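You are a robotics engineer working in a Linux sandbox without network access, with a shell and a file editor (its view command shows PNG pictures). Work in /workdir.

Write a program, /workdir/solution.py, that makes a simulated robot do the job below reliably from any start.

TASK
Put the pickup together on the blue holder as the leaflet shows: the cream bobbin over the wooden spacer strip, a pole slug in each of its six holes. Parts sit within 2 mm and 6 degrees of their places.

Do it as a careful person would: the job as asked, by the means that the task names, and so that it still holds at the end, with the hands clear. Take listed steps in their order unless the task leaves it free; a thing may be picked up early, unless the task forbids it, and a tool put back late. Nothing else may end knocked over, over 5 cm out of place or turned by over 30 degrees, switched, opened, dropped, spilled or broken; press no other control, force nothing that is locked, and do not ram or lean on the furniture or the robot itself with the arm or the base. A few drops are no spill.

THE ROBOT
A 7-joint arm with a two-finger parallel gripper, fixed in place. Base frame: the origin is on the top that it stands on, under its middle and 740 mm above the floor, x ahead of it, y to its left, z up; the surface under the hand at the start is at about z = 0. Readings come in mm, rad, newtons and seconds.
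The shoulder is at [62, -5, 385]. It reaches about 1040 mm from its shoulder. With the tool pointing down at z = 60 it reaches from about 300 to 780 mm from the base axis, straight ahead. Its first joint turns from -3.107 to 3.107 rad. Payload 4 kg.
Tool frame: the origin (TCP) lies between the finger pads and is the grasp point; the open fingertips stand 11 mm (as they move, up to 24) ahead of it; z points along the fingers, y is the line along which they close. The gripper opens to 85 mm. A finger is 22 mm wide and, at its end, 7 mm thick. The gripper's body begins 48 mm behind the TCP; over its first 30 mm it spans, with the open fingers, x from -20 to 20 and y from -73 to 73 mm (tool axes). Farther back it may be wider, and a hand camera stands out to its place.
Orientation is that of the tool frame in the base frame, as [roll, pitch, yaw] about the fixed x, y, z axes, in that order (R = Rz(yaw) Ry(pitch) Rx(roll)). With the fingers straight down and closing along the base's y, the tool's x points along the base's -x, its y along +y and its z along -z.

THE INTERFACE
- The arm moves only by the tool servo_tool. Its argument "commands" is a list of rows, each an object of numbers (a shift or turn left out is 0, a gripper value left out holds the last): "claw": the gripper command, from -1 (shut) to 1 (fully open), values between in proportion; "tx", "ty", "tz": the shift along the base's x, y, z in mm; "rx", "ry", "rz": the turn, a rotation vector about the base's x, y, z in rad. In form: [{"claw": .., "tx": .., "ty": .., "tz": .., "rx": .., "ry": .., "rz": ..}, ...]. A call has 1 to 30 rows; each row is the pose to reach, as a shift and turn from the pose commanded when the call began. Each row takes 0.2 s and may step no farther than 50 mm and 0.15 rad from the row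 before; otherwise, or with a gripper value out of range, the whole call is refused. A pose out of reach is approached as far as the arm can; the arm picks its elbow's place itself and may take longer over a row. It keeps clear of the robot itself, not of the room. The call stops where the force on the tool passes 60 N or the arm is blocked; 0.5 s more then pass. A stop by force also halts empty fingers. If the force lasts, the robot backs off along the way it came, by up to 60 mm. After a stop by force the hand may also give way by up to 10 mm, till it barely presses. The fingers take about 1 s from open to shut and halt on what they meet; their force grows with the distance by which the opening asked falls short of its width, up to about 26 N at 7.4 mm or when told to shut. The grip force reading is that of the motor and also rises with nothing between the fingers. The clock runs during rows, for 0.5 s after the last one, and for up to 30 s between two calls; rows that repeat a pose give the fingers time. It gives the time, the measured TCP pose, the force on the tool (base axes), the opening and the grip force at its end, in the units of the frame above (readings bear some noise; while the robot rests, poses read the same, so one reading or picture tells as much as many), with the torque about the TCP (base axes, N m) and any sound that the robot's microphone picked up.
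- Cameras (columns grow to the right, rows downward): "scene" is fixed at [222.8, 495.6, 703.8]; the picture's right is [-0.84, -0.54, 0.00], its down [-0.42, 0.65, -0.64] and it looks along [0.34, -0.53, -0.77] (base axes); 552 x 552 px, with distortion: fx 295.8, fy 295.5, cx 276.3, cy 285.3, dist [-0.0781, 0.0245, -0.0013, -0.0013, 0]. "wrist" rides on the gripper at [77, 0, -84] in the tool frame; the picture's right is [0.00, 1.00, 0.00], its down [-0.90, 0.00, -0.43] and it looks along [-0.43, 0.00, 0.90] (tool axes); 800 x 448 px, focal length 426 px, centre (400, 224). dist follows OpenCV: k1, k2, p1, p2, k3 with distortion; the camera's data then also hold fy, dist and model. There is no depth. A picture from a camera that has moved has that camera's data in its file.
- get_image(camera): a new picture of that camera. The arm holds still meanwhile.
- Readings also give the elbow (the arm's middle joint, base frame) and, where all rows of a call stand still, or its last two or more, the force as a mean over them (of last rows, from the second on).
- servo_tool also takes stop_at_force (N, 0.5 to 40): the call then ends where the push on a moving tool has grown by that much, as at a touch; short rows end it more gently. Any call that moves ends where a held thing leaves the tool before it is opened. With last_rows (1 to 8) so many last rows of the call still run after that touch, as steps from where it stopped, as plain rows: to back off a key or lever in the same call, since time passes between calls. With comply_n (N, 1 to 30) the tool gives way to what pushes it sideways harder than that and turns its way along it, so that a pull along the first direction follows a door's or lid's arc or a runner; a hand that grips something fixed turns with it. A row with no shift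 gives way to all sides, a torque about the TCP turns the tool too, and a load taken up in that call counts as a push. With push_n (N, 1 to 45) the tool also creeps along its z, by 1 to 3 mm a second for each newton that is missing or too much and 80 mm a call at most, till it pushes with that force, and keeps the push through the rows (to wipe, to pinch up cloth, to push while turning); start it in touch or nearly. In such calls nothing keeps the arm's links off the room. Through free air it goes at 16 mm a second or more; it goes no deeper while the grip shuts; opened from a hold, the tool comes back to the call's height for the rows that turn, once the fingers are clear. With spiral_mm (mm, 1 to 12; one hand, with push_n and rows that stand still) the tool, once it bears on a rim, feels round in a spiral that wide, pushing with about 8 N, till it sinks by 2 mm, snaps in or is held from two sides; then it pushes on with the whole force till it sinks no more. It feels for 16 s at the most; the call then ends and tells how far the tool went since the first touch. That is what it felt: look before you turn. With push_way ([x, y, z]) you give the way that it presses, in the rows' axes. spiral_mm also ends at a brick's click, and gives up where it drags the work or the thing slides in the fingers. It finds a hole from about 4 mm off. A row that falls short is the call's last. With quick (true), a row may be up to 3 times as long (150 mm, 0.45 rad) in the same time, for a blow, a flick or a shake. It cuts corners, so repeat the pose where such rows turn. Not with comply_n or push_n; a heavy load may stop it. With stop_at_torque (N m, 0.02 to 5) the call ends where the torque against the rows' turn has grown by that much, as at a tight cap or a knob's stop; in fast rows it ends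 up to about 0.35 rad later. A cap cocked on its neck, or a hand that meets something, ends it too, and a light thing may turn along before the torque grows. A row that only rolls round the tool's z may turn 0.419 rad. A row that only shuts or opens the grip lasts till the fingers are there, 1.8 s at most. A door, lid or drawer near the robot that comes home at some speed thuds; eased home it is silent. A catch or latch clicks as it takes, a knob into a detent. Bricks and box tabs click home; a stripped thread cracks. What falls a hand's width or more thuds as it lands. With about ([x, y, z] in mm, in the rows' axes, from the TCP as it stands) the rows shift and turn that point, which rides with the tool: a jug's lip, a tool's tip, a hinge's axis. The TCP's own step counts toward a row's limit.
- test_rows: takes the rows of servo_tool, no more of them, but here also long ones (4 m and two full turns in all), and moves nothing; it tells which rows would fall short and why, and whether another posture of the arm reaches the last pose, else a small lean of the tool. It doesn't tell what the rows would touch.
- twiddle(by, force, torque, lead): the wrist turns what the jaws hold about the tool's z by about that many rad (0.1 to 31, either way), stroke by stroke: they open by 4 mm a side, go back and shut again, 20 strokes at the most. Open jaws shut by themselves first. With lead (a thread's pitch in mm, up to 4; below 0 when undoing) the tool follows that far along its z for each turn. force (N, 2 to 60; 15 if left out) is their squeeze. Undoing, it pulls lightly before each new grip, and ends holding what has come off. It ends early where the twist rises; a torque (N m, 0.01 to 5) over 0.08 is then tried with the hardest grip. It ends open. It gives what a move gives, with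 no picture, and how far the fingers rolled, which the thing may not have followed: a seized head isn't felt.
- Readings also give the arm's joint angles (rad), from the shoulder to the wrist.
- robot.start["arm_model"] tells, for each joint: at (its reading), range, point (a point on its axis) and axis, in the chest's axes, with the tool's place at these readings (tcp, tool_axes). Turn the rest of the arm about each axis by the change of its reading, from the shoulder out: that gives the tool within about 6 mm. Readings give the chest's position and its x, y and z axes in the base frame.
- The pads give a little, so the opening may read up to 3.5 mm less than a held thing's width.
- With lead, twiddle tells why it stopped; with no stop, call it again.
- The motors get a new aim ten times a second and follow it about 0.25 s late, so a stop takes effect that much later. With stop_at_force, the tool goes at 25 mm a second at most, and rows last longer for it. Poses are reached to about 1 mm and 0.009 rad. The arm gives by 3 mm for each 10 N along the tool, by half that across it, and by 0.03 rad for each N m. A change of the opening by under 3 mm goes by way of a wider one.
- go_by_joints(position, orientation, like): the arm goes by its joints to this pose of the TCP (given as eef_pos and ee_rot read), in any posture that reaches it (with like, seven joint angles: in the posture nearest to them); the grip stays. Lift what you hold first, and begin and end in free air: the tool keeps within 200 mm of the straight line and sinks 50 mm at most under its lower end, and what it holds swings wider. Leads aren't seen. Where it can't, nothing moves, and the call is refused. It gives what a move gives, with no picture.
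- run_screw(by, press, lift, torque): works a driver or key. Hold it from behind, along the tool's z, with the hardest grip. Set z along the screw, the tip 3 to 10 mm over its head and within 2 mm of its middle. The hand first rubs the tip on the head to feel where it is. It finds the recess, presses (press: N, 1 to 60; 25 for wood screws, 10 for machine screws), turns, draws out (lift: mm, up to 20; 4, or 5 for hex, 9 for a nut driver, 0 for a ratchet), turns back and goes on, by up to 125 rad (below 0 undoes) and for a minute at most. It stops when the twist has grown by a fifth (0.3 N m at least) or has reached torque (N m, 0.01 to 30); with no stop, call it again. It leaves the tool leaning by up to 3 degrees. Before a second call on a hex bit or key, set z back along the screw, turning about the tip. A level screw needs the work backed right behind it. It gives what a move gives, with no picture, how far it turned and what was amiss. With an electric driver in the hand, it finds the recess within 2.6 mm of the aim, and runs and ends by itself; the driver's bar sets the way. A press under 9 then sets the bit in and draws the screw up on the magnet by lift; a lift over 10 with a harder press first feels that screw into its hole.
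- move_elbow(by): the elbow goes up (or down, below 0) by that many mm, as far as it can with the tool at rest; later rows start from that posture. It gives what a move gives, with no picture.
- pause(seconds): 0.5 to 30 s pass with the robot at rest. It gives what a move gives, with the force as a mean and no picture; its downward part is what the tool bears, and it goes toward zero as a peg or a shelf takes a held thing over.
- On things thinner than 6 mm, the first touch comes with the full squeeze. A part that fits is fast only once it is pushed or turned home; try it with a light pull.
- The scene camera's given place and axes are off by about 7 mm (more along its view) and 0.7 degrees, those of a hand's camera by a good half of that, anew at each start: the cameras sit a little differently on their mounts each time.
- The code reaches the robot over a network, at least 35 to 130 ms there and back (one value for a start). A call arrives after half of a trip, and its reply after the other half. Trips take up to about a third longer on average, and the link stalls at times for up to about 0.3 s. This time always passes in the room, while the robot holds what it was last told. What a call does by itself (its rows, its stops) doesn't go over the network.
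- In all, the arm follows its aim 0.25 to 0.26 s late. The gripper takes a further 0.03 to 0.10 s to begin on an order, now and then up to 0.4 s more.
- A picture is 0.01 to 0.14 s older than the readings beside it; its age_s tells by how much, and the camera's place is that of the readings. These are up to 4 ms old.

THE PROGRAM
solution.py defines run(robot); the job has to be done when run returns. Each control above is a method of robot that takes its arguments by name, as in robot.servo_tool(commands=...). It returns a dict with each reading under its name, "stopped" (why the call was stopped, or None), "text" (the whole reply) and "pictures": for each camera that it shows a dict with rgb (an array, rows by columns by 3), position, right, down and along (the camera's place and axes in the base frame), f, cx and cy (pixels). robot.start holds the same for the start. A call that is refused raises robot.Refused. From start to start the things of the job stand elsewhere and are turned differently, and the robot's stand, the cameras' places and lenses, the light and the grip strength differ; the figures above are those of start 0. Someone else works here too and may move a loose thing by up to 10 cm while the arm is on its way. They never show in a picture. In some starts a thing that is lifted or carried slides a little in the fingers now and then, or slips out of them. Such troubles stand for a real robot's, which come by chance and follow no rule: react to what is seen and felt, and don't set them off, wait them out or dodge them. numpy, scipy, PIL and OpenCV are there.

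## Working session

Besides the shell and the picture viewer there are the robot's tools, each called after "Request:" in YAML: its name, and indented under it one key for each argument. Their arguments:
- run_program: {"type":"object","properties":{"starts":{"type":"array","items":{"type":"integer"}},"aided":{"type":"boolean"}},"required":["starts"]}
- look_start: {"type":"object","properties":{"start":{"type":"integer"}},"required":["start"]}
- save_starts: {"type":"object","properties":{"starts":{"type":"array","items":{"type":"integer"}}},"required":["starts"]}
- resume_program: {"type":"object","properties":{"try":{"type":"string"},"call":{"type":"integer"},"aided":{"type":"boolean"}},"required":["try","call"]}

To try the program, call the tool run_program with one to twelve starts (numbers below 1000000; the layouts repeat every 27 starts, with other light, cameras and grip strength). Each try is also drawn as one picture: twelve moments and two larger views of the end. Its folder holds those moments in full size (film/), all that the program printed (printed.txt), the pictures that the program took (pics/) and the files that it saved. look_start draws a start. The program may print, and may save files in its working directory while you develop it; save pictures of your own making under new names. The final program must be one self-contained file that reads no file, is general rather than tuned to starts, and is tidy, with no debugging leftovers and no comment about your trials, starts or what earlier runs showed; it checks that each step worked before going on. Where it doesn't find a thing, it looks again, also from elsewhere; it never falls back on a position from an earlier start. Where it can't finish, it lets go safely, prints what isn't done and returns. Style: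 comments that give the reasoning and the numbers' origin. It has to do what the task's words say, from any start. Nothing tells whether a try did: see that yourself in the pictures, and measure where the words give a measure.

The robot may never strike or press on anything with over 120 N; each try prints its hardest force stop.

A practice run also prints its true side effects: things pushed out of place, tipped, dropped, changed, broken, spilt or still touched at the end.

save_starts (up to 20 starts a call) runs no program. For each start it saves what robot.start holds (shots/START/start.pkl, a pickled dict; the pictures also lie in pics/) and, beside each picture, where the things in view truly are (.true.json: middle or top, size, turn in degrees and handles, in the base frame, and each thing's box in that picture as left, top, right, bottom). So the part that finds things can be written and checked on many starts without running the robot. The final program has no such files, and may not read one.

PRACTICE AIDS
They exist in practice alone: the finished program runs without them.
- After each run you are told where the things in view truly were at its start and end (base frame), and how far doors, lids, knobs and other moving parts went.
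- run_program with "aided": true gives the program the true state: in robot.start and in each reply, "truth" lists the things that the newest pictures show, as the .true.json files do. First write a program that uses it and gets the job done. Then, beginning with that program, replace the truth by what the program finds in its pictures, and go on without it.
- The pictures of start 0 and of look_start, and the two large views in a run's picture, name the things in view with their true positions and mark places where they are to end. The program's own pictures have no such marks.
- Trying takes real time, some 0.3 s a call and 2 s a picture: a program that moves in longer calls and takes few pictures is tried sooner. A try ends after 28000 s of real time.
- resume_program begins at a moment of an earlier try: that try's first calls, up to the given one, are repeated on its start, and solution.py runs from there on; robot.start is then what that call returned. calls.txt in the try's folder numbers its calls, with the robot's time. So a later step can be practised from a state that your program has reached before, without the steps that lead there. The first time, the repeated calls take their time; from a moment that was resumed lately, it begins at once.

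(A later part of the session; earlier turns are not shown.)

```bash
cd /workdir; cat src/g_bench.py src/h_holder.py src/i_terrain.py
```

```text
# ---------------------------------------------------------------------------------------------
# The workplace, and moves that keep clear of it.
# ---------------------------------------------------------------------------------------------

# Spheres round the hand and the wrist, outlined from the scene camera: tool's x, y, z, radius.
BODY = np.array([(0, 50, -50, 26), (0, -50, -50, 26), (81, 0, -97, 28), (0, 0, -110, 45),
                 (-50, 0, -105, 28), (56, 30, -150, 25), (56, -30, -150, 25), (0, 0, -180, 48),
                 (0, 0, -260, 50), (0, 0, -320, 55)], float)
STAND = Shape().box((-125, 125), (-115, 230), (0, 105))   # the plate that the arm stands on
# The leaflet leans back by 150 mm over its height. Before its foot is seen, it may be anywhere
# off the board's left end.
EASEL = Shape().prism([(-3, 0), (165, 0), (165, 270), (140, 270)], -450, 2)
ANY_EASEL = Shape().box((-720, -225), (-125, 125), (-10, 262))
CRUISE = 62.0   # over the tallest things about: the guitar (45 mm), the finished pickup (53 mm)
HIGH = 310.0    # over the easels, which are 265 mm tall


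class Setback(Exception):
    """A step didn't work out."""


class Views:
    """The tool's turns and the places in the picture from which a view is chosen."""

    turns = np.repeat([0, 0.3, -0.3, 0.7, -0.7, 1.2, -1.2, 1.8, -1.8, 2.5, -2.5, np.pi], 33)
    tilts = np.tile([(0, 0)] + [(size * np.cos(k * np.pi / 4), size * np.sin(k * np.pi / 4))
                                for size in (0.12, 0.25, 0.38, 0.52) for k in range(8)], (12, 1))
    axes = np.array([tool_turn(turn, tilt) for turn, tilt in zip(turns, tilts)])
    # Pixels from the middle; the upper part of the picture is the one the fingers leave free.
    pixels = np.array([(u, v) for u in range(-210, 211, 70) for v in (-100, -40, 20)])


class Bench:
    """What is known of the workplace, and the ways to move and look about in it."""

    def __init__(self, robot):
        self.hand = Hand(robot)
        self.holder = None
        self.tall = [(STAND, np.eye(4))]

    def fingertips(self, T, width=None):
        width = self.hand.width if width is None else width
        return apply(T, [(x, s * (width / 2 + 7), tip_ahead(width)) for x in (-11, 11)
                         for s in (1, -1)])

    def lowest(self, T):
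        return min(self.fingertips(T)[:, 2].min(), (apply(T, BODY[:, :3])[:, 2] - BODY[:, 3]).min())

    def room(self, T, width=None):
        """The gap between the hand at T and the tall things."""
        points = np.vstack([apply(T, BODY[:, :3]), self.fingertips(T, width)])
        radii = np.r_[BODY[:, 3], np.full(4, 6)]
        return min((shape.distance(apply(inv(place), points)) - radii).min()
                   for shape, place in self.tall)

    def route(self, T, floor, laps):
        """The rows of the shortest way to T that crosses over the floor height, or None."""
        here = self.hand.pose
        least = min(12, self.room(here) - 1, self.room(T) - 1)
        detours = [[]]
        if self.holder is not None:
            over = apply(self.holder, [40, 40, 130])
            detours += [[pose(over, end[:3, :3]) for end in (here, T)]]
        for height in (floor, floor + 60, HIGH):
            for detour in detours:
                stops = [shifted(stop, max(0, height - self.lowest(stop)) * UP)
                         for stop in (here, *detour, T)]
                stops, poses = [here, *stops, T], []
                for k, (A, B) in enumerate(zip(stops, stops[1:])):
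                    turning = k == len(stops) // 2 - 1
                    if np.abs(A - B).max() > 0.01 or turning and laps:
                        poses += way(A, B, laps=laps * turning)
                if all(self.room(P) >= least and reachable(P, 1) for P in poses):
                    return poses
        return None

    def travel(self, T, floor=CRUISE):
        """Goes to T through free air, turning the way round that the last joint allows."""
        hand, limit = self.hand, np.pi + 0.2   # the elbow makes up for a little
        for attempt in range(4):
            spin = hand.spin_at(T)
            poses = self.route(T, floor, -int(np.sign(spin)) * (abs(spin) > limit))
            if poses is None:
                raise Setback("there is no free way")
            if not poses or hand.follow(poses):
                return
            if hand.stopped:
                raise Setback(hand.stopped)
            if abs(hand.joints[6]) > 3 and limit > 3:
                limit = 3
            elif attempt < 2:
                self.untwist()
        raise Setback("the arm can't get there")

    def untwist(self):
        """The wrist swings wide as it flips back, so that this is done high over the holder."""
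        place = self.hand.pose[:3, 3] if self.holder is None else self.holder[:3, 3]
        T = pose([*place[:2], HIGH + 50], tool_turn(yaw_and_tilt(self.hand.pose)[0]))
        poses = self.route(T, CRUISE, 0)
        if poses is not None and (not poses or self.hand.follow(poses)):
            self.hand.untwist()

    def look_at(self, point, far, sight, yaw=None, pixel=None, floor=CRUISE):
        """Takes a picture of a point, as nearly as may be along the wanted line of sight.

        yaw and pixel: the tool's yaw and the point's place in the picture, where they matter.
        """
        hand = self.hand
        firm = yaw is not None
        axes = rot_z(yaw if firm else yaw_and_tilt(hand.pose)[0]) @ Views.axes
        rays = unit(np.c_[Views.pixels, np.full(len(Views.pixels), 426)])
        sights = np.einsum("aij,bj->abi", axes, rays @ CAMERA[:3, :3].T)
        aside = np.linalg.norm(Views.pixels - (pixel or (0, -40)), axis=1)
        cost = (3 * np.arccos(np.clip(sights @ unit(sight), -1, 1))
                + (np.abs(Views.turns) * (0.6 if firm else 0.25)
                   + 1.2 * np.linalg.norm(Views.tilts, axis=1))[:, None]
                + aside / (60 if pixel else 700))
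        farther = np.array([0, 25, 60, 110])
        cost = cost[..., None] + farther / 90
        tried = 0
        for index in np.argsort(cost, axis=None)[:4000]:
            a, b, c = np.unravel_index(index, cost.shape)
            T = pose(point - sights[a, b] * (far + farther[c]) - axes[a] @ CAMERA[:3, 3], axes[a])
            if (abs(spin_of(T)) < 2.7 and self.lowest(T) > floor - 8 and reachable(T)
                    and self.room(T) > 15):
                try:
                    self.travel(T, min(floor, self.lowest(T)))
                    return hand.look()
                except Setback:
                    tried += 1
                    if tried == 3:
                        break
        return None

    def yaw_for(self, point, spin):
        """The tool's yaw over a point, for an angle of the last joint."""
        return spin + np.arctan2(point[1], point[0] - SHOULDER[0]) - np.pi


def slanted(direction, angle):
    """A line of sight that leans from straight down toward a compass direction."""
    return np.array([np.sin(angle) * np.cos(direction), np.sin(angle) * np.sin(direction),
                     -np.cos(angle)])


# ---------------------------------------------------------------------------------------------
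# Finding the holder, and calibrating the hand camera on it.
# ---------------------------------------------------------------------------------------------

def blobs(mask, least):
    """The pixels (column, row) of each connected patch of a mask that has at least so many."""
    labels, _ = ndimage.label(mask)
    for label, box in enumerate(ndimage.find_objects(labels), 1):
        rows, columns = np.nonzero(labels[box] == label)
        if len(rows) >= least:
            yield np.c_[columns + box[1].start, rows + box[0].start]


def on_level(eye, rays, z):
    """Where rays from an eye meet the height z."""
    return eye + rays * ((z - eye[2]) / np.minimum(rays[..., 2:], -0.05))


def bluish(rgb):
    """Blue paint; unlike the teal guitar, it has less green than blue."""
    red, green, blue = np.moveaxis(cv2.blur(rgb.astype(np.float32), (3, 3)) + 5, 2, 0)
    return (blue > 1.12 * red) & (blue > 1.04 * green)


def frame_of(points):
    """Middle, length, width and direction of the least rectangle round points, from above."""
    middle, (a, b), angle = cv2.minAreaRect(points[:, :2].astype(np.float32))
    return np.array(middle), max(a, b), min(a, b), np.radians(angle + 90 * (b > a))


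def blue_places(picture):
    """Where the scene camera shows blue on the bench, the likeliest for the holder first."""
    axes = np.array([picture["right"], picture["down"], picture["along"]], float)
    places = []
    for pixels in blobs(bluish(picture["rgb"]), 25):
        local = np.c_[(pixels - [picture["cx"], picture["cy"]]) / picture["f"],
                      np.ones(len(pixels))]
        points = on_level(np.array(picture["position"], float), unit(local @ axes), 20)
        middle, length, width, _ = frame_of(points)
        if 250 < np.linalg.norm(middle) < 850 and length < 200:
            places.append((abs(length - 112) + abs(width - 60), np.r_[middle, 20]))
    return [place for _, place in sorted(places, key=lambda p: p[0])]


def holder_in(view):
    """The holder's pose if a picture shows it, with the brown rack on its +x side."""
    eye, best = view.camera[:3, 3], (0.3, None)
    for pixels in blobs(bluish(view.rgb), 600):
        middle, length, width, angle = frame_of(on_level(eye, view.rays(pixels), 20))
        if not (95 < length < 140 and 50 < width < 90):
            continue
        for turn in (angle, angle + np.pi):
            T = fit(HOLDER, pose([*middle, BOARD_TOP], rot_z(turn)), [view], (10, 8, 6, 4, 3, 2),
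                    spread=[20, 20, 3, 0.005, 0.005, 0.2])
            rack, _ = view.project(apply(T, [(x, y, 4) for x in (95, 120, 160, 185)
                                             for y in (-65, -35, -5)]))
            board, _ = view.project(apply(T, [(-x, -y, 0) for x in (75, 95, 140, 185)
                                              for y in (-40, 0, 45)]))
            if min(view.inside(rack).sum(), view.inside(board).sum()) < 4:
                continue
            rack, board = (np.median(sample(view.image, p[view.inside(p)]), 0)
                           for p in (rack, board))
            # The rack is brown: much darker than the board, and unlike the fingers not grey.
            if rack[1] < 0.75 * board[1] and rack[0] > 1.1 * rack[2]:
                best = max(best, (match(HOLDER, T, [view]), T), key=lambda b: b[0])
    return best[1]


def find_holder(bench, scene):
    """Looks from high up at whatever is blue, and then all round."""
    hand = bench.hand
    start = hand.pose[:3, 3] * [1, 1, 0]
    round_about = [start + rot_z(k * np.pi / 4) @ [230, 0, 0] for k in range(8)]
    ahead = [rot_z(angle) @ [550, 0, 0] for angle in (0, 0.5, -0.5, 1)]
    for place in blue_places(scene)[:4] + ahead + round_about:
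        for spin in (1.5, 0.3):
            yaw = bench.yaw_for(place, spin * np.sign(hand.joints[6]))
            view = bench.look_at(place, 440, slanted(yaw, 0.15), yaw, (0, -40), HIGH)
            T = holder_in(view) if view else None
            if T is not None:
                return pose([*T[:2, 3], BOARD_TOP], rot_z(heading(T)))
    raise Setback("the blue holder was not found")


def calibrate_on_holder(bench, views, reaches):
    # The holder stands level, and its height is known from the touch.
    bench.holder = calibrate(bench.hand, HOLDER, bench.holder, views, reaches,
                             [20, 20, 0.02, 1e-4, 1e-4, 0.1])


def measure_holder(bench):
    """Pictures from all round, near and far, tell the mount's error; a touch tells the height."""
    hand, side = bench.hand, np.sign(bench.hand.joints[6])
    top, views = apply(bench.holder, [0, 0, HOLDER_TOP]), []
    for spin, far, slant, pixel in ((2.3, 300, 0.1, (-210, -100)), (1.4, 185, 0.0, (140, -40)),
                                    (0.5, 200, 0.6, (-140, -40)), (-0.5, 300, 0.1, (210, -100)),
                                    (-1.4, 185, 0.0, (-140, -40)), (-2.3, 190, 0.55, (70, -40))):
        yaw = bench.yaw_for(top, side * spin)
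        views += filter(None, [bench.look_at(top, far, slanted(yaw, slant), yaw, pixel)])
    calibrate_on_holder(bench, views, (24, 20, 16, 12, 8, 6, 4, 3, 2, 2))
    hand.grip(0)
    yaw = min((heading(bench.holder) + k * np.pi / 2 for k in range(4)),
              key=lambda y: abs(wrap(y - bench.yaw_for(top, -side * 1.7))))
    bench.travel(pose(apply(bench.holder, [0, 0, HOLDER_TOP + tip_ahead(0) + 8]), tool_turn(yaw)))
    if not hand.feel(-16 * UP):
        raise Setback("the holder's top was not felt")
    bench.holder[2, 3] = hand.look().tool[2, 3] - tip_ahead(0) - HOLDER_TOP
    hand.go(shifted(hand.pose, 40 * UP))
    hand.grip(OPEN)
    calibrate_on_holder(bench, views, (4, 3, 2, 2, 1.5, 1.5))
    return views


def survey(bench, wide=False):
    """Pictures of the board and a hand's width round it, each place from several sides."""
    side, views = np.sign(bench.hand.joints[6]), []
    lanes = ((145, 1.7, 1), (35, 0, -1), (-75, -1.7, 1))
    xs = (-205, -110, -15, 80, 175, 270)
    if wide:
        lanes = ((240, 1.7, 1), (135, 0.6, -1), (30, -0.6, 1), (-75, -1.7, -1))
        xs = (-250, -160, -65, 30, 125, 220, 320)
    for y, spin, sense in lanes:
        for x in xs[::sense]:
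            point = apply(bench.holder, [x, y, 0])
            yaw = bench.yaw_for(point, side * spin)
            views.append(bench.look_at(point, 245, slanted(yaw, 0.15), yaw, (0, -40)))
    return [view for view in views if view]


def look_round(bench, place, radius):
    """Pictures of a place and of what is within a radius of it and a little more."""
    start = yaw_and_tilt(bench.hand.pose)[0]
    views = [bench.look_at(place + rot_z(start + k * np.pi / 3) @ [radius, 0, 0], 240,
                           slanted(start, 0.15)) for k in range(6)]
    return [view for view in views if view]


# ---------------------------------------------------------------------------------------------
# A height map of the bench, in the holder's frame, for the fingers to find their way down.
# ---------------------------------------------------------------------------------------------

FRONT_EDGE = -134.0   # of the bench, in the holder's y; beyond it the pictures show the floor


def tints(image):
    """Red over green, green over blue, and green, as logarithms: shade leaves the first two."""
    red, green, blue = np.moveaxis(np.log(image + 0.03), -1, 0)
    return np.stack([red - green, green - blue, green], -1)


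def within(values, low, high, soft):
    """1 between low and high, falling to 0 at soft beyond them."""
    return np.clip(1 + np.minimum(values - low, high - values) / soft, 0, 1)


def gather(views, image_of, points):
    """Sums images of the views at points; gives the sums and how many views show each point."""
    total, seen = np.zeros((2, *points.shape[:-1]), np.float32)
    for view in views:
        pixels, shown = view.shows(points)
        if shown.any():
            total[shown] += sample(image_of(view), pixels[shown])
            seen += shown
    return total, seen


class Terrain:
    """Knows the board by its model, and other things by where no bare bench is to be seen."""

    CORNER, SIZE = np.array([-340, -200]), (520, 760)   # cells of 1 mm: rows along y, columns x
    LEVELS = np.array([1.5, 4, 7, 10, 14, 18, 23, 30, 38, 46])

    def __init__(self, holder, views):
        self.holder = holder
        self.ground, self.clutter = np.zeros((2, *self.SIZE), np.float32)
        rows, columns = np.mgrid[:self.SIZE[0]:2, :self.SIZE[1]:2]
        self.grid = apply(holder, np.dstack([columns, rows, 0 * rows]) + [*self.CORNER, 0])
        self.build_ground([])
        self.on_bench = rows + self.CORNER[1] > FRONT_EDGE
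        # Most of the board is bare, so that the median there is the tint of wood in this light.
        board = apply(holder, [(x, y, 0) for x in range(-200, 80, 10) for y in range(-85, 90, 10)])
        seen = [(view, view.project(board)[0]) for view in views]
        self.wood = np.median(np.vstack([tints(sample(view.image, pixels[view.inside(pixels)]))
                                         for view, pixels in seen]), 0)
        self.carve(views, holder[:3, 3], 600)

    def build_ground(self, parts):
        """The ground is what is fixed: bench, board, holder and the parts seated on it."""
        self.ground[:] = 0
        for solid in [(BOARD, self.holder), (HOLDER, self.holder)] + [
                part.solid for part in parts if part.seated]:
            self.stamp(self.ground, *solid)
        self.grid[..., 2] = self.ground[::2, ::2]

    def gap_under(self, shape, T):
        """How far a level thing's underside is over the ground that would bear it."""
        points = apply(T, shape.skin)
        points = points[points[:, 2] < points[:, 2].min() + 0.5]
        return points[:, 2].min() - np.percentile(self.read(self.ground, points), 90)

    def cells(self, points):
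        return apply(inv(self.holder), points)[..., :2] - self.CORNER

    def read(self, heights, points):
        return sample(heights, self.cells(points))

    def outline(self, points, grow=0.0):
        """The cells under the convex hull of points."""
        mask = np.zeros(self.SIZE, np.uint8)
        hull = cv2.convexHull(np.round(16 * self.cells(points)).astype(np.int32))
        cv2.fillConvexPoly(mask, hull, 1, shift=4)
        if grow:
            cv2.polylines(mask, [hull], True, 1, int(2 * grow), shift=4)
        return mask > 0

    def stamp(self, heights, shape, T):
        for corners in shape.prisms:
            corners = apply(T, corners)
            under = self.outline(corners)
            heights[under] = np.maximum(heights[under], corners[:, 2].max())

    def tinted(self, view):
        """The picture's tints, as they differ from the wood's."""
        return tints(cv2.GaussianBlur(view.image, (0, 0), 0.8)) - self.wood.astype(np.float32)

    def over_bench(self, view):
        """False for the pixels that look past the bench's front edge."""
        edge = apply(self.holder, [(x, FRONT_EDGE + 1, -BOARD_TOP) for x in (100, 0)])
        normal = np.cross(*(edge - view.eye)) @ view.camera[:3, :3]
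        rows, columns = np.ogrid[:view.size[1], :view.size[0]]
        return (normal[0] * (columns - view.centre[0]) + normal[1] * (rows - view.centre[1])
                + normal[2] * view.f > 0)

    def around(self, T, parts):
        """The things that may hide something at T."""
        return [(BOARD, self.holder), (HOLDER, self.holder)] + [
            part.solid for part in parts if np.linalg.norm(part.middle - T[:3, 3]) < 90]

    def bare(self, view):
        """For each pixel, from 0 to 1, how surely it shows wood, the flat mailer or the floor."""
        if view.bare is None:
            red, yellow, light = np.moveaxis(self.tinted(view), 2, 0)
            # Where the red channel is near its limit, it tells too little red.
            red = np.where(view.image[..., 0] > 0.9, np.maximum(red, 0), red)
            wood = (within(red, -0.04, 0.1, 0.03) * within(yellow, -0.06, 0.16, 0.04)
                    * within(light, -0.9, 1, 0.2))
            mailer = within(red, -0.7, -0.48, 0.06) * within(yellow, -0.06, 0.05, 0.03)
            view.bare = np.max([wood, mailer, ~self.over_bench(view)], 0).astype(np.float32)
        return view.bare

    def carve(self, views, middle, radius):
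        """A point in the air is free if some picture shows bare ground behind it.

        A thing stands on the ground, so that its height is that of the lowest free point.
        """
        # The rack and the holder are not of wood, and only parts lie on them.
        todo = ((np.linalg.norm(self.grid[..., :2] - middle[:2], axis=2) < radius)
                & (self.grid[..., 2] < self.holder[2, 3] + 1) & self.on_bench)
        heights = np.full(todo.shape, np.nan, np.float32)
        for level in self.LEVELS:
            air = self.grid[todo] + level * UP
            free, seen = gather(views, self.bare, air)
            free = free > np.minimum(1.2, 0.35 * seen)
            if level == self.LEVELS[0]:
                heights[todo] = np.where(free, 0, np.where(seen >= 2, air[:, 2], np.nan))
                todo[todo] = ~free & (seen >= 2)
            else:
                heights[todo] = air[:, 2]
                todo[todo] = ~free
        heights = np.where(np.isnan(heights), self.clutter[::2, ::2], heights)
        # Shiny things mirror the wood here and there, which leaves holes in them.
        self.clutter = ndimage.grey_closing(heights, 3).repeat(2, 0).repeat(2, 1)

    def clear(self, part):
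        """Forgets what was seen where a part lay."""
        self.clutter[self.outline(apply(part.pose, part.kind.shape.skin), 2.5)] = 0

    def easel(self):
        """The leaflet's easel as a shape and its pose, from its white foot; None if not seen."""
        # Parts that touch it are narrower than the opening.
        foot = ndimage.binary_opening(self.clutter[:, :135] > 0, np.ones((41, 21)))
        labels, _ = ndimage.label(foot)
        rows, columns = np.nonzero(labels == (labels[-self.CORNER[1], 15] or -1))
        if len(rows) < 2000:
            return None
        corner = self.CORNER + [columns.max(), rows.min()]
        return EASEL, self.holder @ pose([*corner, -BOARD_TOP], np.roll(np.eye(3), 1, 0))
```

```bash
cd /workdir; cat src/j_search.py src/k_plan.py
```

```text
# ---------------------------------------------------------------------------------------------
# Finding parts: their colour tells where to try, their edges in several pictures decide.
# ---------------------------------------------------------------------------------------------

class Part:
    def __init__(self, kind, T, score):
        self.kind, self.pose, self.score = kind, T, score
        self.seated = False
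        self.failed = []   # tool poses from which it couldn't be taken

    @property
    def middle(self):
        return apply(self.pose, self.kind.middle)

    @property
    def solid(self):
        return self.kind.shape, self.pose


def coloured(terrain, kind, view):
    """For each pixel, from 0 to 1, how well its colour suits the kind."""
    tinted = terrain.tinted(view)
    return np.max([np.prod([within(tinted[..., k], *ranges[k], soft)
                            for k, soft in enumerate((0.03, 0.04, 0.15))], 0)
                   for ranges in kind.tints], 0) * terrain.over_bench(view)


def best_views(views, kind, T, count):
    """The views that show a part at T whole and near, from as many sides as may be."""
    middle, points, chosen = apply(T, kind.middle), apply(T, kind.shape.skin[::9]), []
    merits = {view: view.shows(points)[1].mean() ** 2 / np.linalg.norm(view.eye - middle)
              for view in views}
    while len(chosen) < count and max(merits.values(), default=0) > 0:
        chosen.append(max(merits, key=merits.get))
        del merits[chosen[-1]]
        for view in merits:
            apart = np.linalg.norm(unit(view.eye - middle) - unit(chosen[-1].eye - middle))
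            merits[view] *= min(1, 0.5 + apart)
    return chosen


def peaks(score, count, apart, least):
    """Row and column of the highest peaks that are so many cells apart."""
    score = score.copy()
    for _ in range(count):
        row, column = np.unravel_index(score.argmax(), score.shape)
        if score[row, column] < least:
            return
        yield row, column
        cv2.circle(score, (int(column), int(row)), apart, -1, -1)


def open_cells(terrain, parts, grow):
    """The cells of the bench that no known loose part covers."""
    free = terrain.on_bench.copy()
    for part in parts:
        if not part.seated:
            free &= ~terrain.outline(apply(part.pose, part.kind.shape.skin), grow)[::2, ::2]
    return free


def likely_poses(terrain, kind, views, parts):
    """Level poses in which a patch of the kind's colour has the kind's size, the best first."""
    length, width, height = kind.size
    # A long part rests on the highest ground under it.
    points = terrain.grid.copy()
    points[..., 2] = ndimage.maximum_filter(points[..., 2], 12) + height
    votes, seen = gather(views, lambda view: coloured(terrain, kind, view), points)
    votes = votes / np.maximum(seen, 1.5) * open_cells(terrain, parts, 1)
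    y, x = np.mgrid[-50:51:2, -50:51:2]
    yaws, scores = np.arange(36) * np.pi / 36, []
    for yaw in yaws:
        beyond = np.maximum(np.abs(x * np.cos(yaw) + y * np.sin(yaw)) - length / 2,
                            np.abs(y * np.cos(yaw) - x * np.sin(yaw)) - width / 2)
        inside, around = np.clip(0.5 - beyond / 2, 0, 1), (beyond > 2) & (beyond < 7)
        scores.append(cv2.filter2D(votes, -1, inside / inside.sum() - around / around.sum()))
    for row, column in peaks(np.max(scores, 0), 6, 12, 0.1):
        yaw = yaws[np.argmax([score[row, column] for score in scores])]
        yield pose(points[row, column] - height * UP, rot_z(heading(terrain.holder) + yaw))


def attitudes(terrain, kind, T):
    """Poses about a level one: as it is, then leaning on something, on its side or upside down."""
    middle = apply(T, kind.middle)
    for roll, pitch in ((0, 0), (0, 0.15), (0, -0.15), (0.45, 0), (-0.45, 0), (0.9, 0), (-0.9, 0),
                        (1.57, 0), (-1.57, 0), (3.14, 0)):
        for yaw in (0, np.pi) if len(kind.turns) == 1 else (0,):
            R = T[:3, :3] @ rot_z(yaw) @ rot_y(pitch) @ rot_x(roll)
            start = pose(middle - R @ kind.middle, R)
            # By an edge, it isn't known yet whether the part lies on the upper or lower level.
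            points = apply(start, kind.shape.skin)
            ground = terrain.read(terrain.ground, points)
            low, high = ground.min() - points[:, 2].min(), (ground - points[:, 2]).max()
            for rise in (low, high) if high - low > 3 else (high,):
                yield shifted(start, rise * UP)


def likeness(terrain, kind, T, views, others):
    """From 0 to 1, how well edges and colours bear out that a part of the kind is at T."""
    inner = apply(T, kind.middle + kind.size * np.array(
        [(x, y, z) for x in np.linspace(-0.4, 0.4, 11) for y in (-0.3, 0.3) for z in (0, 0.4)]))
    votes, seen = gather(views, lambda view: coloured(terrain, kind, view), inner)
    return match(kind.shape, T, views, others) * min(1, 0.2 + votes.sum() / max(seen.sum(), 1))


def best_fit(shape, starts, views, reaches, others, spread=None):
    """Fits from each start; gives (match, pose) of each, the best first."""
    poses = [fit(shape, start, views, reaches, others, spread=spread) for start in starts]
    return sorted(((match(shape, T, views, others), T) for T in poses), key=lambda f: -f[0])


def polish(shape, T, views, others):
    """A fit can catch on a neighbouring edge; starts a little aside get it out of that."""
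    steps = np.diag([3, 2.5, 2.5, 0.2, 0.06, 0.06])
    score, T = best_fit(shape, [T], views, (4, 3, 2, 2, 1.5, 1.5), others)[0]
    for _ in range(3):
        starts = [nudge(T, sign * step) for step in steps for sign in (1, -1)]
        better, found = best_fit(shape, starts, views, (4, 3, 2, 1.5), others)[0]
        if better < score + 0.02:
            break
        score, T = best_fit(shape, [found], views, (1.5, 1.5), others)[0]
    return T


def fit_any_way(terrain, kind, T, views, others):
    """The best pose near T, however the part may lie."""
    shape, tries = kind.shape, []
    for start in attitudes(terrain, kind, T):
        start = fit(shape, start, views[:3], (9, 7, 5), others,
                    spread=[10, 10, 2, 0.005, 0.005, 0.5])
        tries += best_fit(shape, [start], views[:3], (5, 3, 2), others)
        if len(tries) >= 4 and max(score for score, _ in tries) > 0.62:
            break
    starts = [found for _, found in sorted(tries, key=lambda t: -t[0])[:3]]
    score, T = best_fit(shape, starts, views, (4, 3, 2, 1.5), others)[0]
    return polish(shape, T, views[:4], others) if score > 0.25 else T


def find_part(terrain, kind, views, parts):
    """The best of the places where a long part may be, or None."""
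    best = None
    for T in likely_poses(terrain, kind, views, parts):
        near = best_views(views, kind, T, 5)
        others = terrain.around(T, parts)
        T = fit_any_way(terrain, kind, T, near, others)
        part = Part(kind, T, likeness(terrain, kind, T, near, others))
        if part.score > (best.score if best else 0.3):
            best = part
        if part.score > 0.55:
            break
    return best


def slug_poses(foot):
    """A slug over a point of the ground: standing, and lying in any of eight directions."""
    lying = [rot_z(k * np.pi / 8) @ rot_y(np.pi / 2) for k in range(8)]
    return [pose(foot)], [pose(foot + SLUG_RADIUS * UP - R @ SLUG.middle, R) for R in lying]


def fit_slug(terrain, starts, views, others):
    """A slug either stands or lies on something level; only the mailer's 2 mm aren't known."""
    standing = abs(starts[0][2, 2]) > 0.7
    spread = [5, 5, 1, 0.002, 0.002, 0.002] if standing else [1, 5, 5, 0.5, 0.002, 0.002]
    _, T = best_fit(SLUG.shape, starts, views, (5, 4, 3, 2), others, spread)[0]
    score, T = best_fit(SLUG.shape, [T], views, (2, 1.5, 1.5), others, spread)[0]
    # The screws and holes of other things look much alike, but have no bare ground round them.
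    ring = apply(T, SLUG.middle) + [rot_z(angle) @ [10, 0, 0] for angle in np.arange(12) * 0.52]
    ring[:, 2] = terrain.read(terrain.ground, ring)
    bare, seen = gather(views, terrain.bare, ring)
    bare = np.where(ring[:, 2] > terrain.holder[2, 3] + 1, 1, bare / np.maximum(seen, 2))
    return Part(SLUG, T, score * min(1, 0.3 + 1.5 * bare.mean()))


def find_slugs(terrain, views, parts):
    """All that look like slugs, the likeliest first. Their sides mirror what is about, but the
    top of a standing one is grey, and so is a streak along the back of a lying one."""
    grey = {view: coloured(terrain, SLUG, view) for view in views}
    odd = {view: np.maximum(grey[view], 0.6 - terrain.bare(view)) * terrain.over_bench(view)
           for view in views}
    # The print on the boxes has grey spots too.
    free = open_cells(terrain, parts, 2) & ~ndimage.binary_erosion(
        terrain.clutter[::2, ::2] > terrain.grid[..., 2] + 8, np.ones((5, 5)), border_value=1)
    found = []
    for lying, (images, height) in enumerate(((grey, SLUG_LENGTH), (odd, 1.6 * SLUG_RADIUS))):
        votes, seen = gather(views, images.get, terrain.grid + height * UP)
        votes = votes / np.maximum(seen, 2)
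        spot = cv2.GaussianBlur(votes, (0, 0), 0.8) - cv2.blur(votes, (9, 9))
        for row, column in peaks(spot * free, 30, 3, 0.08):
            starts = slug_poses(terrain.grid[row, column])[lying]
            near = best_views(views, SLUG, starts[0], 5)
            found.append(fit_slug(terrain, starts, near, terrain.around(starts[0], parts)))
            found[-1].score *= min(1, 0.5 + 1.5 * spot[row, column])
    slugs = []
    for part in sorted(found, key=lambda part: -part.score):
        if part.score > 0.25 and all(np.linalg.norm(part.middle - s.middle) > 6 for s in slugs):
            slugs.append(part)
    return slugs


def bedded(terrain, shape, T, views, others):
    """A level pose set down on the ground, if it is near it.

    The shadow at a part's foot hides its lowest edges, so that it seems up to 1 mm too high.
    """
    gap = terrain.gap_under(shape, T)
    if abs(gap) > 1.6:
        return T
    upright = np.abs(T[2, :3]) > 0.7
    return fit(shape, shifted(T, -gap * UP), views, (2, 1.5, 1.5), others,
               spread=np.r_[np.where(upright, 0.01, 2), np.where(upright, 0.1, 1e-4)])


def refit_part(terrain, part, views, others):
    """A long part as close pictures show it near where it was thought to be."""
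    kind, shape = part.kind, part.kind.shape
    score, T = best_fit(shape, [part.pose], views, (6, 4, 3, 2, 1.5, 1.5), others)[0]
    if score < 0.62:
        T = polish(shape, T, views, others)
    if match(shape, T, views, others) < 0.45:
        R = rot_z(heading(part.pose))
        any_way = fit_any_way(terrain, kind, pose(part.middle - kind.middle, R), views, others)
        T = max(T, any_way, key=lambda found: match(shape, found, views, others))
    # Shadows make a thin part seem to lean a little. Lying level is the likelier, if it fits.
    face = np.abs(T[2, :3]).argmax()
    R = swing(T[:3, face] * np.sign(T[2, face]), UP) @ T[:3, :3]
    spread = np.r_[5, 5, 5, np.where(np.arange(3) == face, 0.5, 1e-4)]
    score, level = best_fit(shape, [pose(apply(T, kind.middle) - R @ kind.middle, R)], views,
                            (3, 2, 1.5, 1.5), others, spread)[0]
    found = Part(kind, T, likeness(terrain, kind, T, views, others))
    if score > match(shape, T, views, others) - 0.05:
        found.pose = bedded(terrain, shape, level, views, others)
    return found


def refit_slug(terrain, part, views, others):
    """A slug as close pictures show it near where it was thought to be."""
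    T = part.pose @ SLUG.turns[int(part.pose[2, 2] < -0.7)]
    if T[2, 2] > 0.7:
        starts = [pose(T[:3, 3] + rise * UP) for rise in (0, -2, 2, 4, 6, 9, 12)]
    else:
        starts = [pose(part.middle - R @ SLUG.middle, R) for R in
                  [rot_z(np.arctan2(T[1, 2], T[0, 2]) + turn) @ rot_y(np.pi / 2)
                   for turn in (0, 0.3, -0.3)]]
    found = fit_slug(terrain, starts, views, others)
    found.pose = bedded(terrain, SLUG.shape, found.pose, views, others)
    return found


def filled(views, T):
    """Whether there is a slug in the cream bobbin's hole at T.

    An empty hole has at most 0.3 of the flange's brightness, a slug's top at least 0.5.
    """
    top = apply(T, [(x, y, SLUG_LENGTH) for x in (-0.8, 0.8) for y in (-0.8, 0.8)])
    flange = apply(T, [(x, y, 12) for x in (-3, 0, 3) for y in (-6, 6)])
    ratios = [sample(view.image, view.project(top)[0]).mean()
              / np.median(sample(view.image, view.project(flange)[0]))
              for view in views if view.shows(top)[1].all()]
    return len(ratios) > 0 and np.median(ratios) > 0.42


# ---------------------------------------------------------------------------------------------
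# Choosing a grasp that works both where a part lies and where it is to go.
# ---------------------------------------------------------------------------------------------

PAD = 11.0      # half a finger's width
RELEASE = 4.0   # by how much the fingers open to let go
LEANS = np.radians([0, 8, -8, 16, -16, 25, -25, 35, -35, 45, -45, 52, -52, 58, -58])
# One finger's underside, as (x, out from the pad's face, back from the tip), and its weight as a
# share of a full hit. It is 7 mm thick at the end, 14 mm at 18 mm back and 20 mm at 36 mm back.
FINGER = np.array([(x, out, 0, 1 / 14) for x in np.linspace(-PAD, PAD, 7) for out in (0, 3.5, 7)]
                  + [(x, out, back, 1 / 14) for x in (-PAD, PAD) for out in (0, 7)
                     for back in (4, 9, 15, 24)]
                  + [(x, out, back, 1 / 20) for x in np.linspace(-PAD, PAD, 5)
                     for out, back in ((10, 9), (14, 18), (20, 36), (35, 48))])


class Goal:
    """A pose to put a part in, from at most so high (mm), and what it costs to choose it."""

    def __init__(self, T, drop, cost=0.0, seat=False):
        self.pose, self.drop, self.cost, self.seat = T, drop, cost, seat


class Plan:
    """tool: where to grasp; held: the part in the tool's frame; lift: over the goal, to let go."""

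    def __init__(self, tool, held, width, opening, goal, lift, cost):
        self.tool, self.held, self.width, self.opening = tool, held, width, opening
        self.goal, self.lift, self.cost = goal, lift, cost


def closings(part):
    """Lines to close the fingers along: (the part's pose, the line, its angle to the faces)."""
    T = part.pose
    if part.kind is not SLUG:
        stances = [(T, axis) for axis in range(3)]
    elif abs(T[2, 2]) > 0.7:
        stances = [(T @ pose(turn=rot_z(k * np.pi / 12)), 1) for k in range(12)]
    else:
        across = unit(np.cross(UP, T[:3, 2]))
        T = pose(T[:3, 3], np.c_[np.cross(across, T[:3, 2]), across, T[:3, 2]])
        stances = [(T, 1), (T, 2)]
    for stance, axis in stances:
        line = stance[:3, axis]
        slope = np.arcsin(min(abs(line[2]), 1))
        if 0.035 < slope < 0.8:
            yield stance, line, 0.0
        if slope < 0.9:
            yield stance, unit(line * [1, 1, 0]), slope


def bites(points, shifts):
    """Ways to set the pads on a part's points, which are given in the tool's axes.

    Rows of: the TCP's place, the width, the depth, and a cost. The hold is the better the more
    points touch well inside both pads, and the farther the part could slide before it drops.
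    """
    rows = []
    for shift in shifts:
        x, y, z = points[np.abs(points[:, 0] - shift) < PAD + 1].T
        if len(x) < 4 or np.ptp(y) > OPEN - 7:
            continue
        sides = (y > y.max() - 0.3, y < y.min() + 0.3)
        depths = np.r_[1.5:7:0.5, 7:12]
        tips = max(z[side].min() for side in sides) + depths
        inside = np.minimum(tips[:, None] - z, PAD - np.abs(x - shift)).clip(0, 4)
        firms = np.min([inside[:, side].sum(1) for side in sides], 0).clip(0, 80)
        width, middle = np.ptp(y), (y.max() + y.min()) / 2
        rows += [(shift, middle, tip - tip_ahead(width), width, depth,
                  2 / np.sqrt(firm) + 4 / (depth + 2) + 0.3 * (width > 45) + (shift / 25) ** 2)
                 for tip, depth, firm in zip(tips, depths, firms) if firm > 2]
    return rows


def grasps(part):
    """Arrays over all grasps: tool poses, the part's poses, widths, skews and basic costs."""
    shifts, slants, standing = np.arange(-24, 25, 4), LEANS, False
    if part.kind is SLUG:
        standing = abs(part.pose[2, 2]) > 0.7
        shifts = np.array([-8.5, -6, 0, 6, 8.5]) if standing else np.arange(-14, 15)
        slants = LEANS[:7] if standing else LEANS
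    found = []
    for stance, line, skew in closings(part):
        points = apply(stance, part.kind.shape.skin) - part.middle
        down = unit(line[2] * line - UP)
        for slant in slants:
            ahead = rot(line * slant) @ down
            R = np.c_[np.cross(line, ahead), line, ahead]
            for *place, width, depth, cost in bites(points @ R, shifts):
                # Pads that meet a standing slug only at its top can knock it over.
                cost += (1.2 * np.arccos(min(-ahead[2], 1)) + 2 * skew
                         + 0.4 * max(6 - depth, 0) * standing)
                for turn in (1, -1):
                    # A slug is best seen, and its hole too, on the camera's side of the pads.
                    hidden = 0.04 * abs(turn * place[0] + 6) * standing
                    found.append((pose(part.middle + R @ place, R * [turn, turn, 1]), stance,
                                  width, skew, cost + hidden))
    return [np.array(column) for column in zip(*found)]


def hand_points(tools, widths, openings):
    """For each tool pose, the points of the fingers and the lowest ones of the hand's body."""
    tips = np.array([max(tip_ahead(w), tip_ahead(o)) for w, o in zip(widths, openings)])
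    x, out, back = FINGER[:, :3].T
    # The pads' faces sweep in to the part.
    half = np.where(out > 0, openings[:, None], widths[:, None] + 1) / 2
    x, y, z = np.broadcast_arrays(x, half + out, tips[:, None] - back)
    local = np.hstack([np.dstack([x, y, z]), np.dstack([x, -y, z]),
                       np.tile(BODY[:, :3], (len(tools), 1, 1))])
    points = local @ tools[:, :3, :3].transpose(0, 2, 1) + tools[:, None, :3, 3]
    points[:, -len(BODY):, 2] -= BODY[:, 3] + 5
    return points


class Planner:
    """Weighs grasps of one part against the bench as it is now."""

    WEIGHTS = np.r_[FINGER[:, 3], FINGER[:, 3], np.ones(len(BODY))]

    def __init__(self, bench, terrain, part, parts):
        self.bench, self.terrain, self.part = bench, terrain, part
        fixed, loose = terrain.ground, terrain.clutter.copy()
        for known in parts:
            loose[terrain.outline(apply(known.pose, known.kind.shape.skin), 2.5)] = 0
        for other in parts:
            if other is not part and not other.seated:
                terrain.stamp(loose, *other.solid)
        self.fixed, self.loose = (cv2.dilate(h, np.ones((3, 3))) for h in (fixed, loose))
        self.near = cv2.dilate(np.maximum(fixed, loose), np.ones((9, 9)))

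    def depth(self, heights, points):
        return self.terrain.read(heights, points) - points[..., 2]

    def crowding(self, points):
        """The cost of setting the fingers on loose things, or within 4 mm of anything."""
        hit = (self.depth(self.loose, points) + 0.3).clip(0, 5) @ self.WEIGHTS
        return 1.5 * hit + 0.25 * self.depth(self.near, points).clip(0, 4) @ self.WEIGHTS

    def picks(self):
        """The grasps that get down to the part, the best first."""
        tools, stances, widths, skews, costs = grasps(self.part)
        for failed in self.part.failed:
            apart = np.linalg.norm(tools[:, :3, 3] - failed[:3, 3], axis=1)
            across = np.linalg.norm(np.cross(tools[:, :3, 1], failed[:3, 1]), axis=1)
            costs = costs + 1.5 * np.exp(-(apart / 8) ** 2 - (across / 0.3) ** 2)
        openings = np.minimum(widths[:, None] + [9, 6, 3.5], OPEN)
        totals = []
        for opening, tight in zip(openings.T, (0, 0.15, 0.6)):
            points = hand_points(tools, widths, opening)
            gap = -self.depth(self.fixed, points).max(1)
            totals.append(costs + tight + self.crowding(points) + 0.5 * (1.4 - gap).clip(0)
                          + 99 * (gap < 0.4))
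        costs, openings = np.min(totals, 0), np.choose(np.argmin(totals, 0), openings.T)
        order = np.argsort(costs)[:(costs < 25).sum()]
        return [column[order] for column in (tools, stances, widths, openings, skews, costs)]

    def workable(self, T, width):
        above = shifted(T, 45 * UP)
        return (abs(spin_of(T)) < 2.8 and reachable(T, 6) and reachable(above, 3)
                and min(self.bench.room(P, width) for P in (T, above)) > 4)

    def plan(self, goals):
        """The cheapest way to get the part to one of the goals, or None."""
        picks, best = self.picks(), None
        for first in range(0, len(picks[0]), 300):
            tools, stances, widths, openings, skews, costs = (c[first:first + 300] for c in picks)
            able = np.array([self.workable(T, width) for T, width in zip(tools, openings)])
            helds = np.linalg.inv(tools) @ stances
            for goal in goals:
                bound = best.cost if best else np.inf
                ends = goal.pose @ np.linalg.inv(helds)
                # A part held by its corners would turn in the fingers when it meets its seat.
                live = np.flatnonzero(able & (costs + goal.cost < bound) & (ends[:, 2, 2] < -0.5)
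                                      & (skews < (0.14 if goal.seat else 1)))
                if not len(live):
                    continue
                points = hand_points(ends[live], widths[live], widths[live] + RELEASE)
                lifts = (self.depth(self.fixed, points).max(1) + 0.6).clip(0)
                points[..., 2] += lifts[:, None]
                totals = (costs[live] + goal.cost + 0.06 * lifts + 99 * (lifts > goal.drop)
                          + (2.5 if goal.seat else 1) * np.arccos(-ends[live, 2, 2].clip(-1, 1))
                          + 1.5 * (self.depth(self.loose, points).clip(0, 5) @ self.WEIGHTS))
                for k in np.argsort(totals)[:40]:
                    n = live[k]
                    total = totals[k] + sum(0.03 * spin_of(T) ** 2 for T in (tools[n], ends[n]))
                    if total < min(bound, 40) and self.workable(ends[n], widths[n]):
                        best = Plan(tools[n], helds[n], widths[n], openings[n], goal, lifts[k], total)
                        bound = total
            if best and best.cost < costs[-1]:
                break
        return best

    def way_out(self):
        """The level shift that takes the part most clear of its neighbours."""
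        skin = apply(self.part.pose, self.part.kind.shape.skin)
        heights = np.maximum(self.fixed, self.loose)
        wide = cv2.blur(cv2.dilate(heights, np.ones((15, 15))), (15, 15))
        shifts = [rot_z(k * np.pi / 8) @ [18, 0, 0] for k in range(16)]
        return min(shifts, key=lambda shift: (
            self.depth(wide, skin + shift).clip(0, 6).mean()
            + sum(3 * (self.depth(heights, skin + share * shift) - 1).clip(0, 4).mean()
                  for share in (0.3, 0.6, 1))
            + 9 * (apply(inv(self.terrain.holder), skin + shift)[:, 1].min() < FRONT_EDGE + 20)))

    def press(self, shift):
        """The tool's pose with the shut fingertips on the part's top, to go on by a shift."""
        skin = apply(self.part.pose, self.part.kind.shape.skin)
        top = skin[skin[:, 2] > skin[:, 2].max() - 0.8].mean(0)
        spots = [(x, y, tip_ahead(0)) for x in (0, 4, -4, 8, -8) for y in (0, 2.5, -2.5, 5, -5)]
        tools = np.array([pose(top - R @ spot, R) for spot in spots
                          for R in map(tool_turn, np.arange(24) * np.pi / 12)])
        points = hand_points(tools, *np.zeros((2, len(tools))))
        costs = np.linalg.norm((tools[:, :3, 3] - top)[:, :2], axis=1) / 10
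        for moved in (points, points + shift / 2, points + shift):
            costs += self.crowding(moved) + 3 * (self.depth(self.fixed, moved).max(1) + 1).clip(0)
        return next((tools[k] for k in np.argsort(costs)
                     if costs[k] < 20 and self.workable(tools[k], 0)), None)

    def clear_spots(self, length, count):
        """Poses on the board round which so long a part and the fingers have room."""
        holder, spots = self.terrain.holder, []
        x, y = np.mgrid[-length / 2 - 12:length / 2 + 13:2, -34:35:2]
        patch = np.c_[x.ravel(), y.ravel(), 0 * x.ravel()]
        heights = np.maximum(self.fixed, self.loose)
        for x in range(-170, 171, 15):
            for y in range(-55, 66, 15):
                for yaw in np.arange(4) * np.pi / 4:
                    T = holder @ pose([x, y, 0], rot_z(yaw))
                    over = self.depth(heights, apply(T, patch))
                    # The part itself must lie on the board; the fingers may be beyond its edge.
                    if np.abs(over[(np.abs(patch[:, :2]) < [length / 2 + 8, 22]).all(1)]).max() < 2:
                        spots.append((100 * np.mean(over > 2) + np.hypot(x, y - 20) / 100, T))
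        chosen = []
        for _, T in sorted(spots, key=lambda spot: spot[0]):
            if len(chosen) < count and all(np.linalg.norm(offset(T, other) / [60, 60, 1, 1, 1, 0.7])
                                           > 1 for other in chosen):
                chosen.append(T)
        return chosen

    def stopovers(self):
        """Where to put the part down to take it anew, if it can't go straight to its seat."""
        kind, holder = self.part.kind, self.terrain.holder
        tilt = min(lean(self.part.pose @ turn) for turn in kind.turns)
        spots = self.clear_spots(kind.size.max(), 6)
        if kind is SLUG and tilt > 0.7:
            # A lying slug is taken at a pad's corner and turned upright. The pad's other corner
            # then hangs lower than its foot, so that it is stood at the holder's rim.
            rim = [holder @ pose([sx * x, sy * y, HOLDER_TOP], rot_z(yaw))
                   for x, y, yaw in ((47, 24, np.pi / 2), (50, 21, 0))
                   for sx in (1, -1) for sy in (1, -1)]
            rim = [T for T in rim if self.depth(self.loose, apply(T, SLUG.shape.skin)).max() < 0]
            laid = pose(SLUG_RADIUS * UP, rot_y(np.pi / 2)) @ pose(-SLUG.middle)
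            return ([Goal(T @ pose(turn=rot_z(half)) @ turn, 0.3, 3) for T in rim
                     for half in (0, np.pi) for turn in kind.turns]
                    + [Goal(T @ laid @ pose(turn=rot_z(half)) @ turn, 0.8, 8) for T in spots
                       for half in (0, np.pi) for turn in kind.turns])
        # A part that can't be righted at once falls flat when it is let go aslant, or comes to
        # lie on its side if it was upside down.
        goals = []
        for roll, pitch, cost in ((0, 0, 3), (0.35, 0, 4.5), (0.75, 0, 6.5), (1.57, 0, 8),
                                  (0, 1.0, 9)):
            if roll + pitch > max(tilt - 0.4, 0):
                continue
            for sign in (1, -1) if roll + pitch else (1,):
                R = rot_x(sign * roll) @ rot_y(sign * pitch)
                rest = pose(-(kind.shape.skin @ R[2]).min() * UP, R)
                goals += [Goal(T @ pose(turn=rot_z(half)) @ rest @ turn,
                               0.3 if kind is SLUG else 6, cost)
                          for T in spots for half in (0, np.pi) for turn in kind.turns[::2]]
        return goals
```

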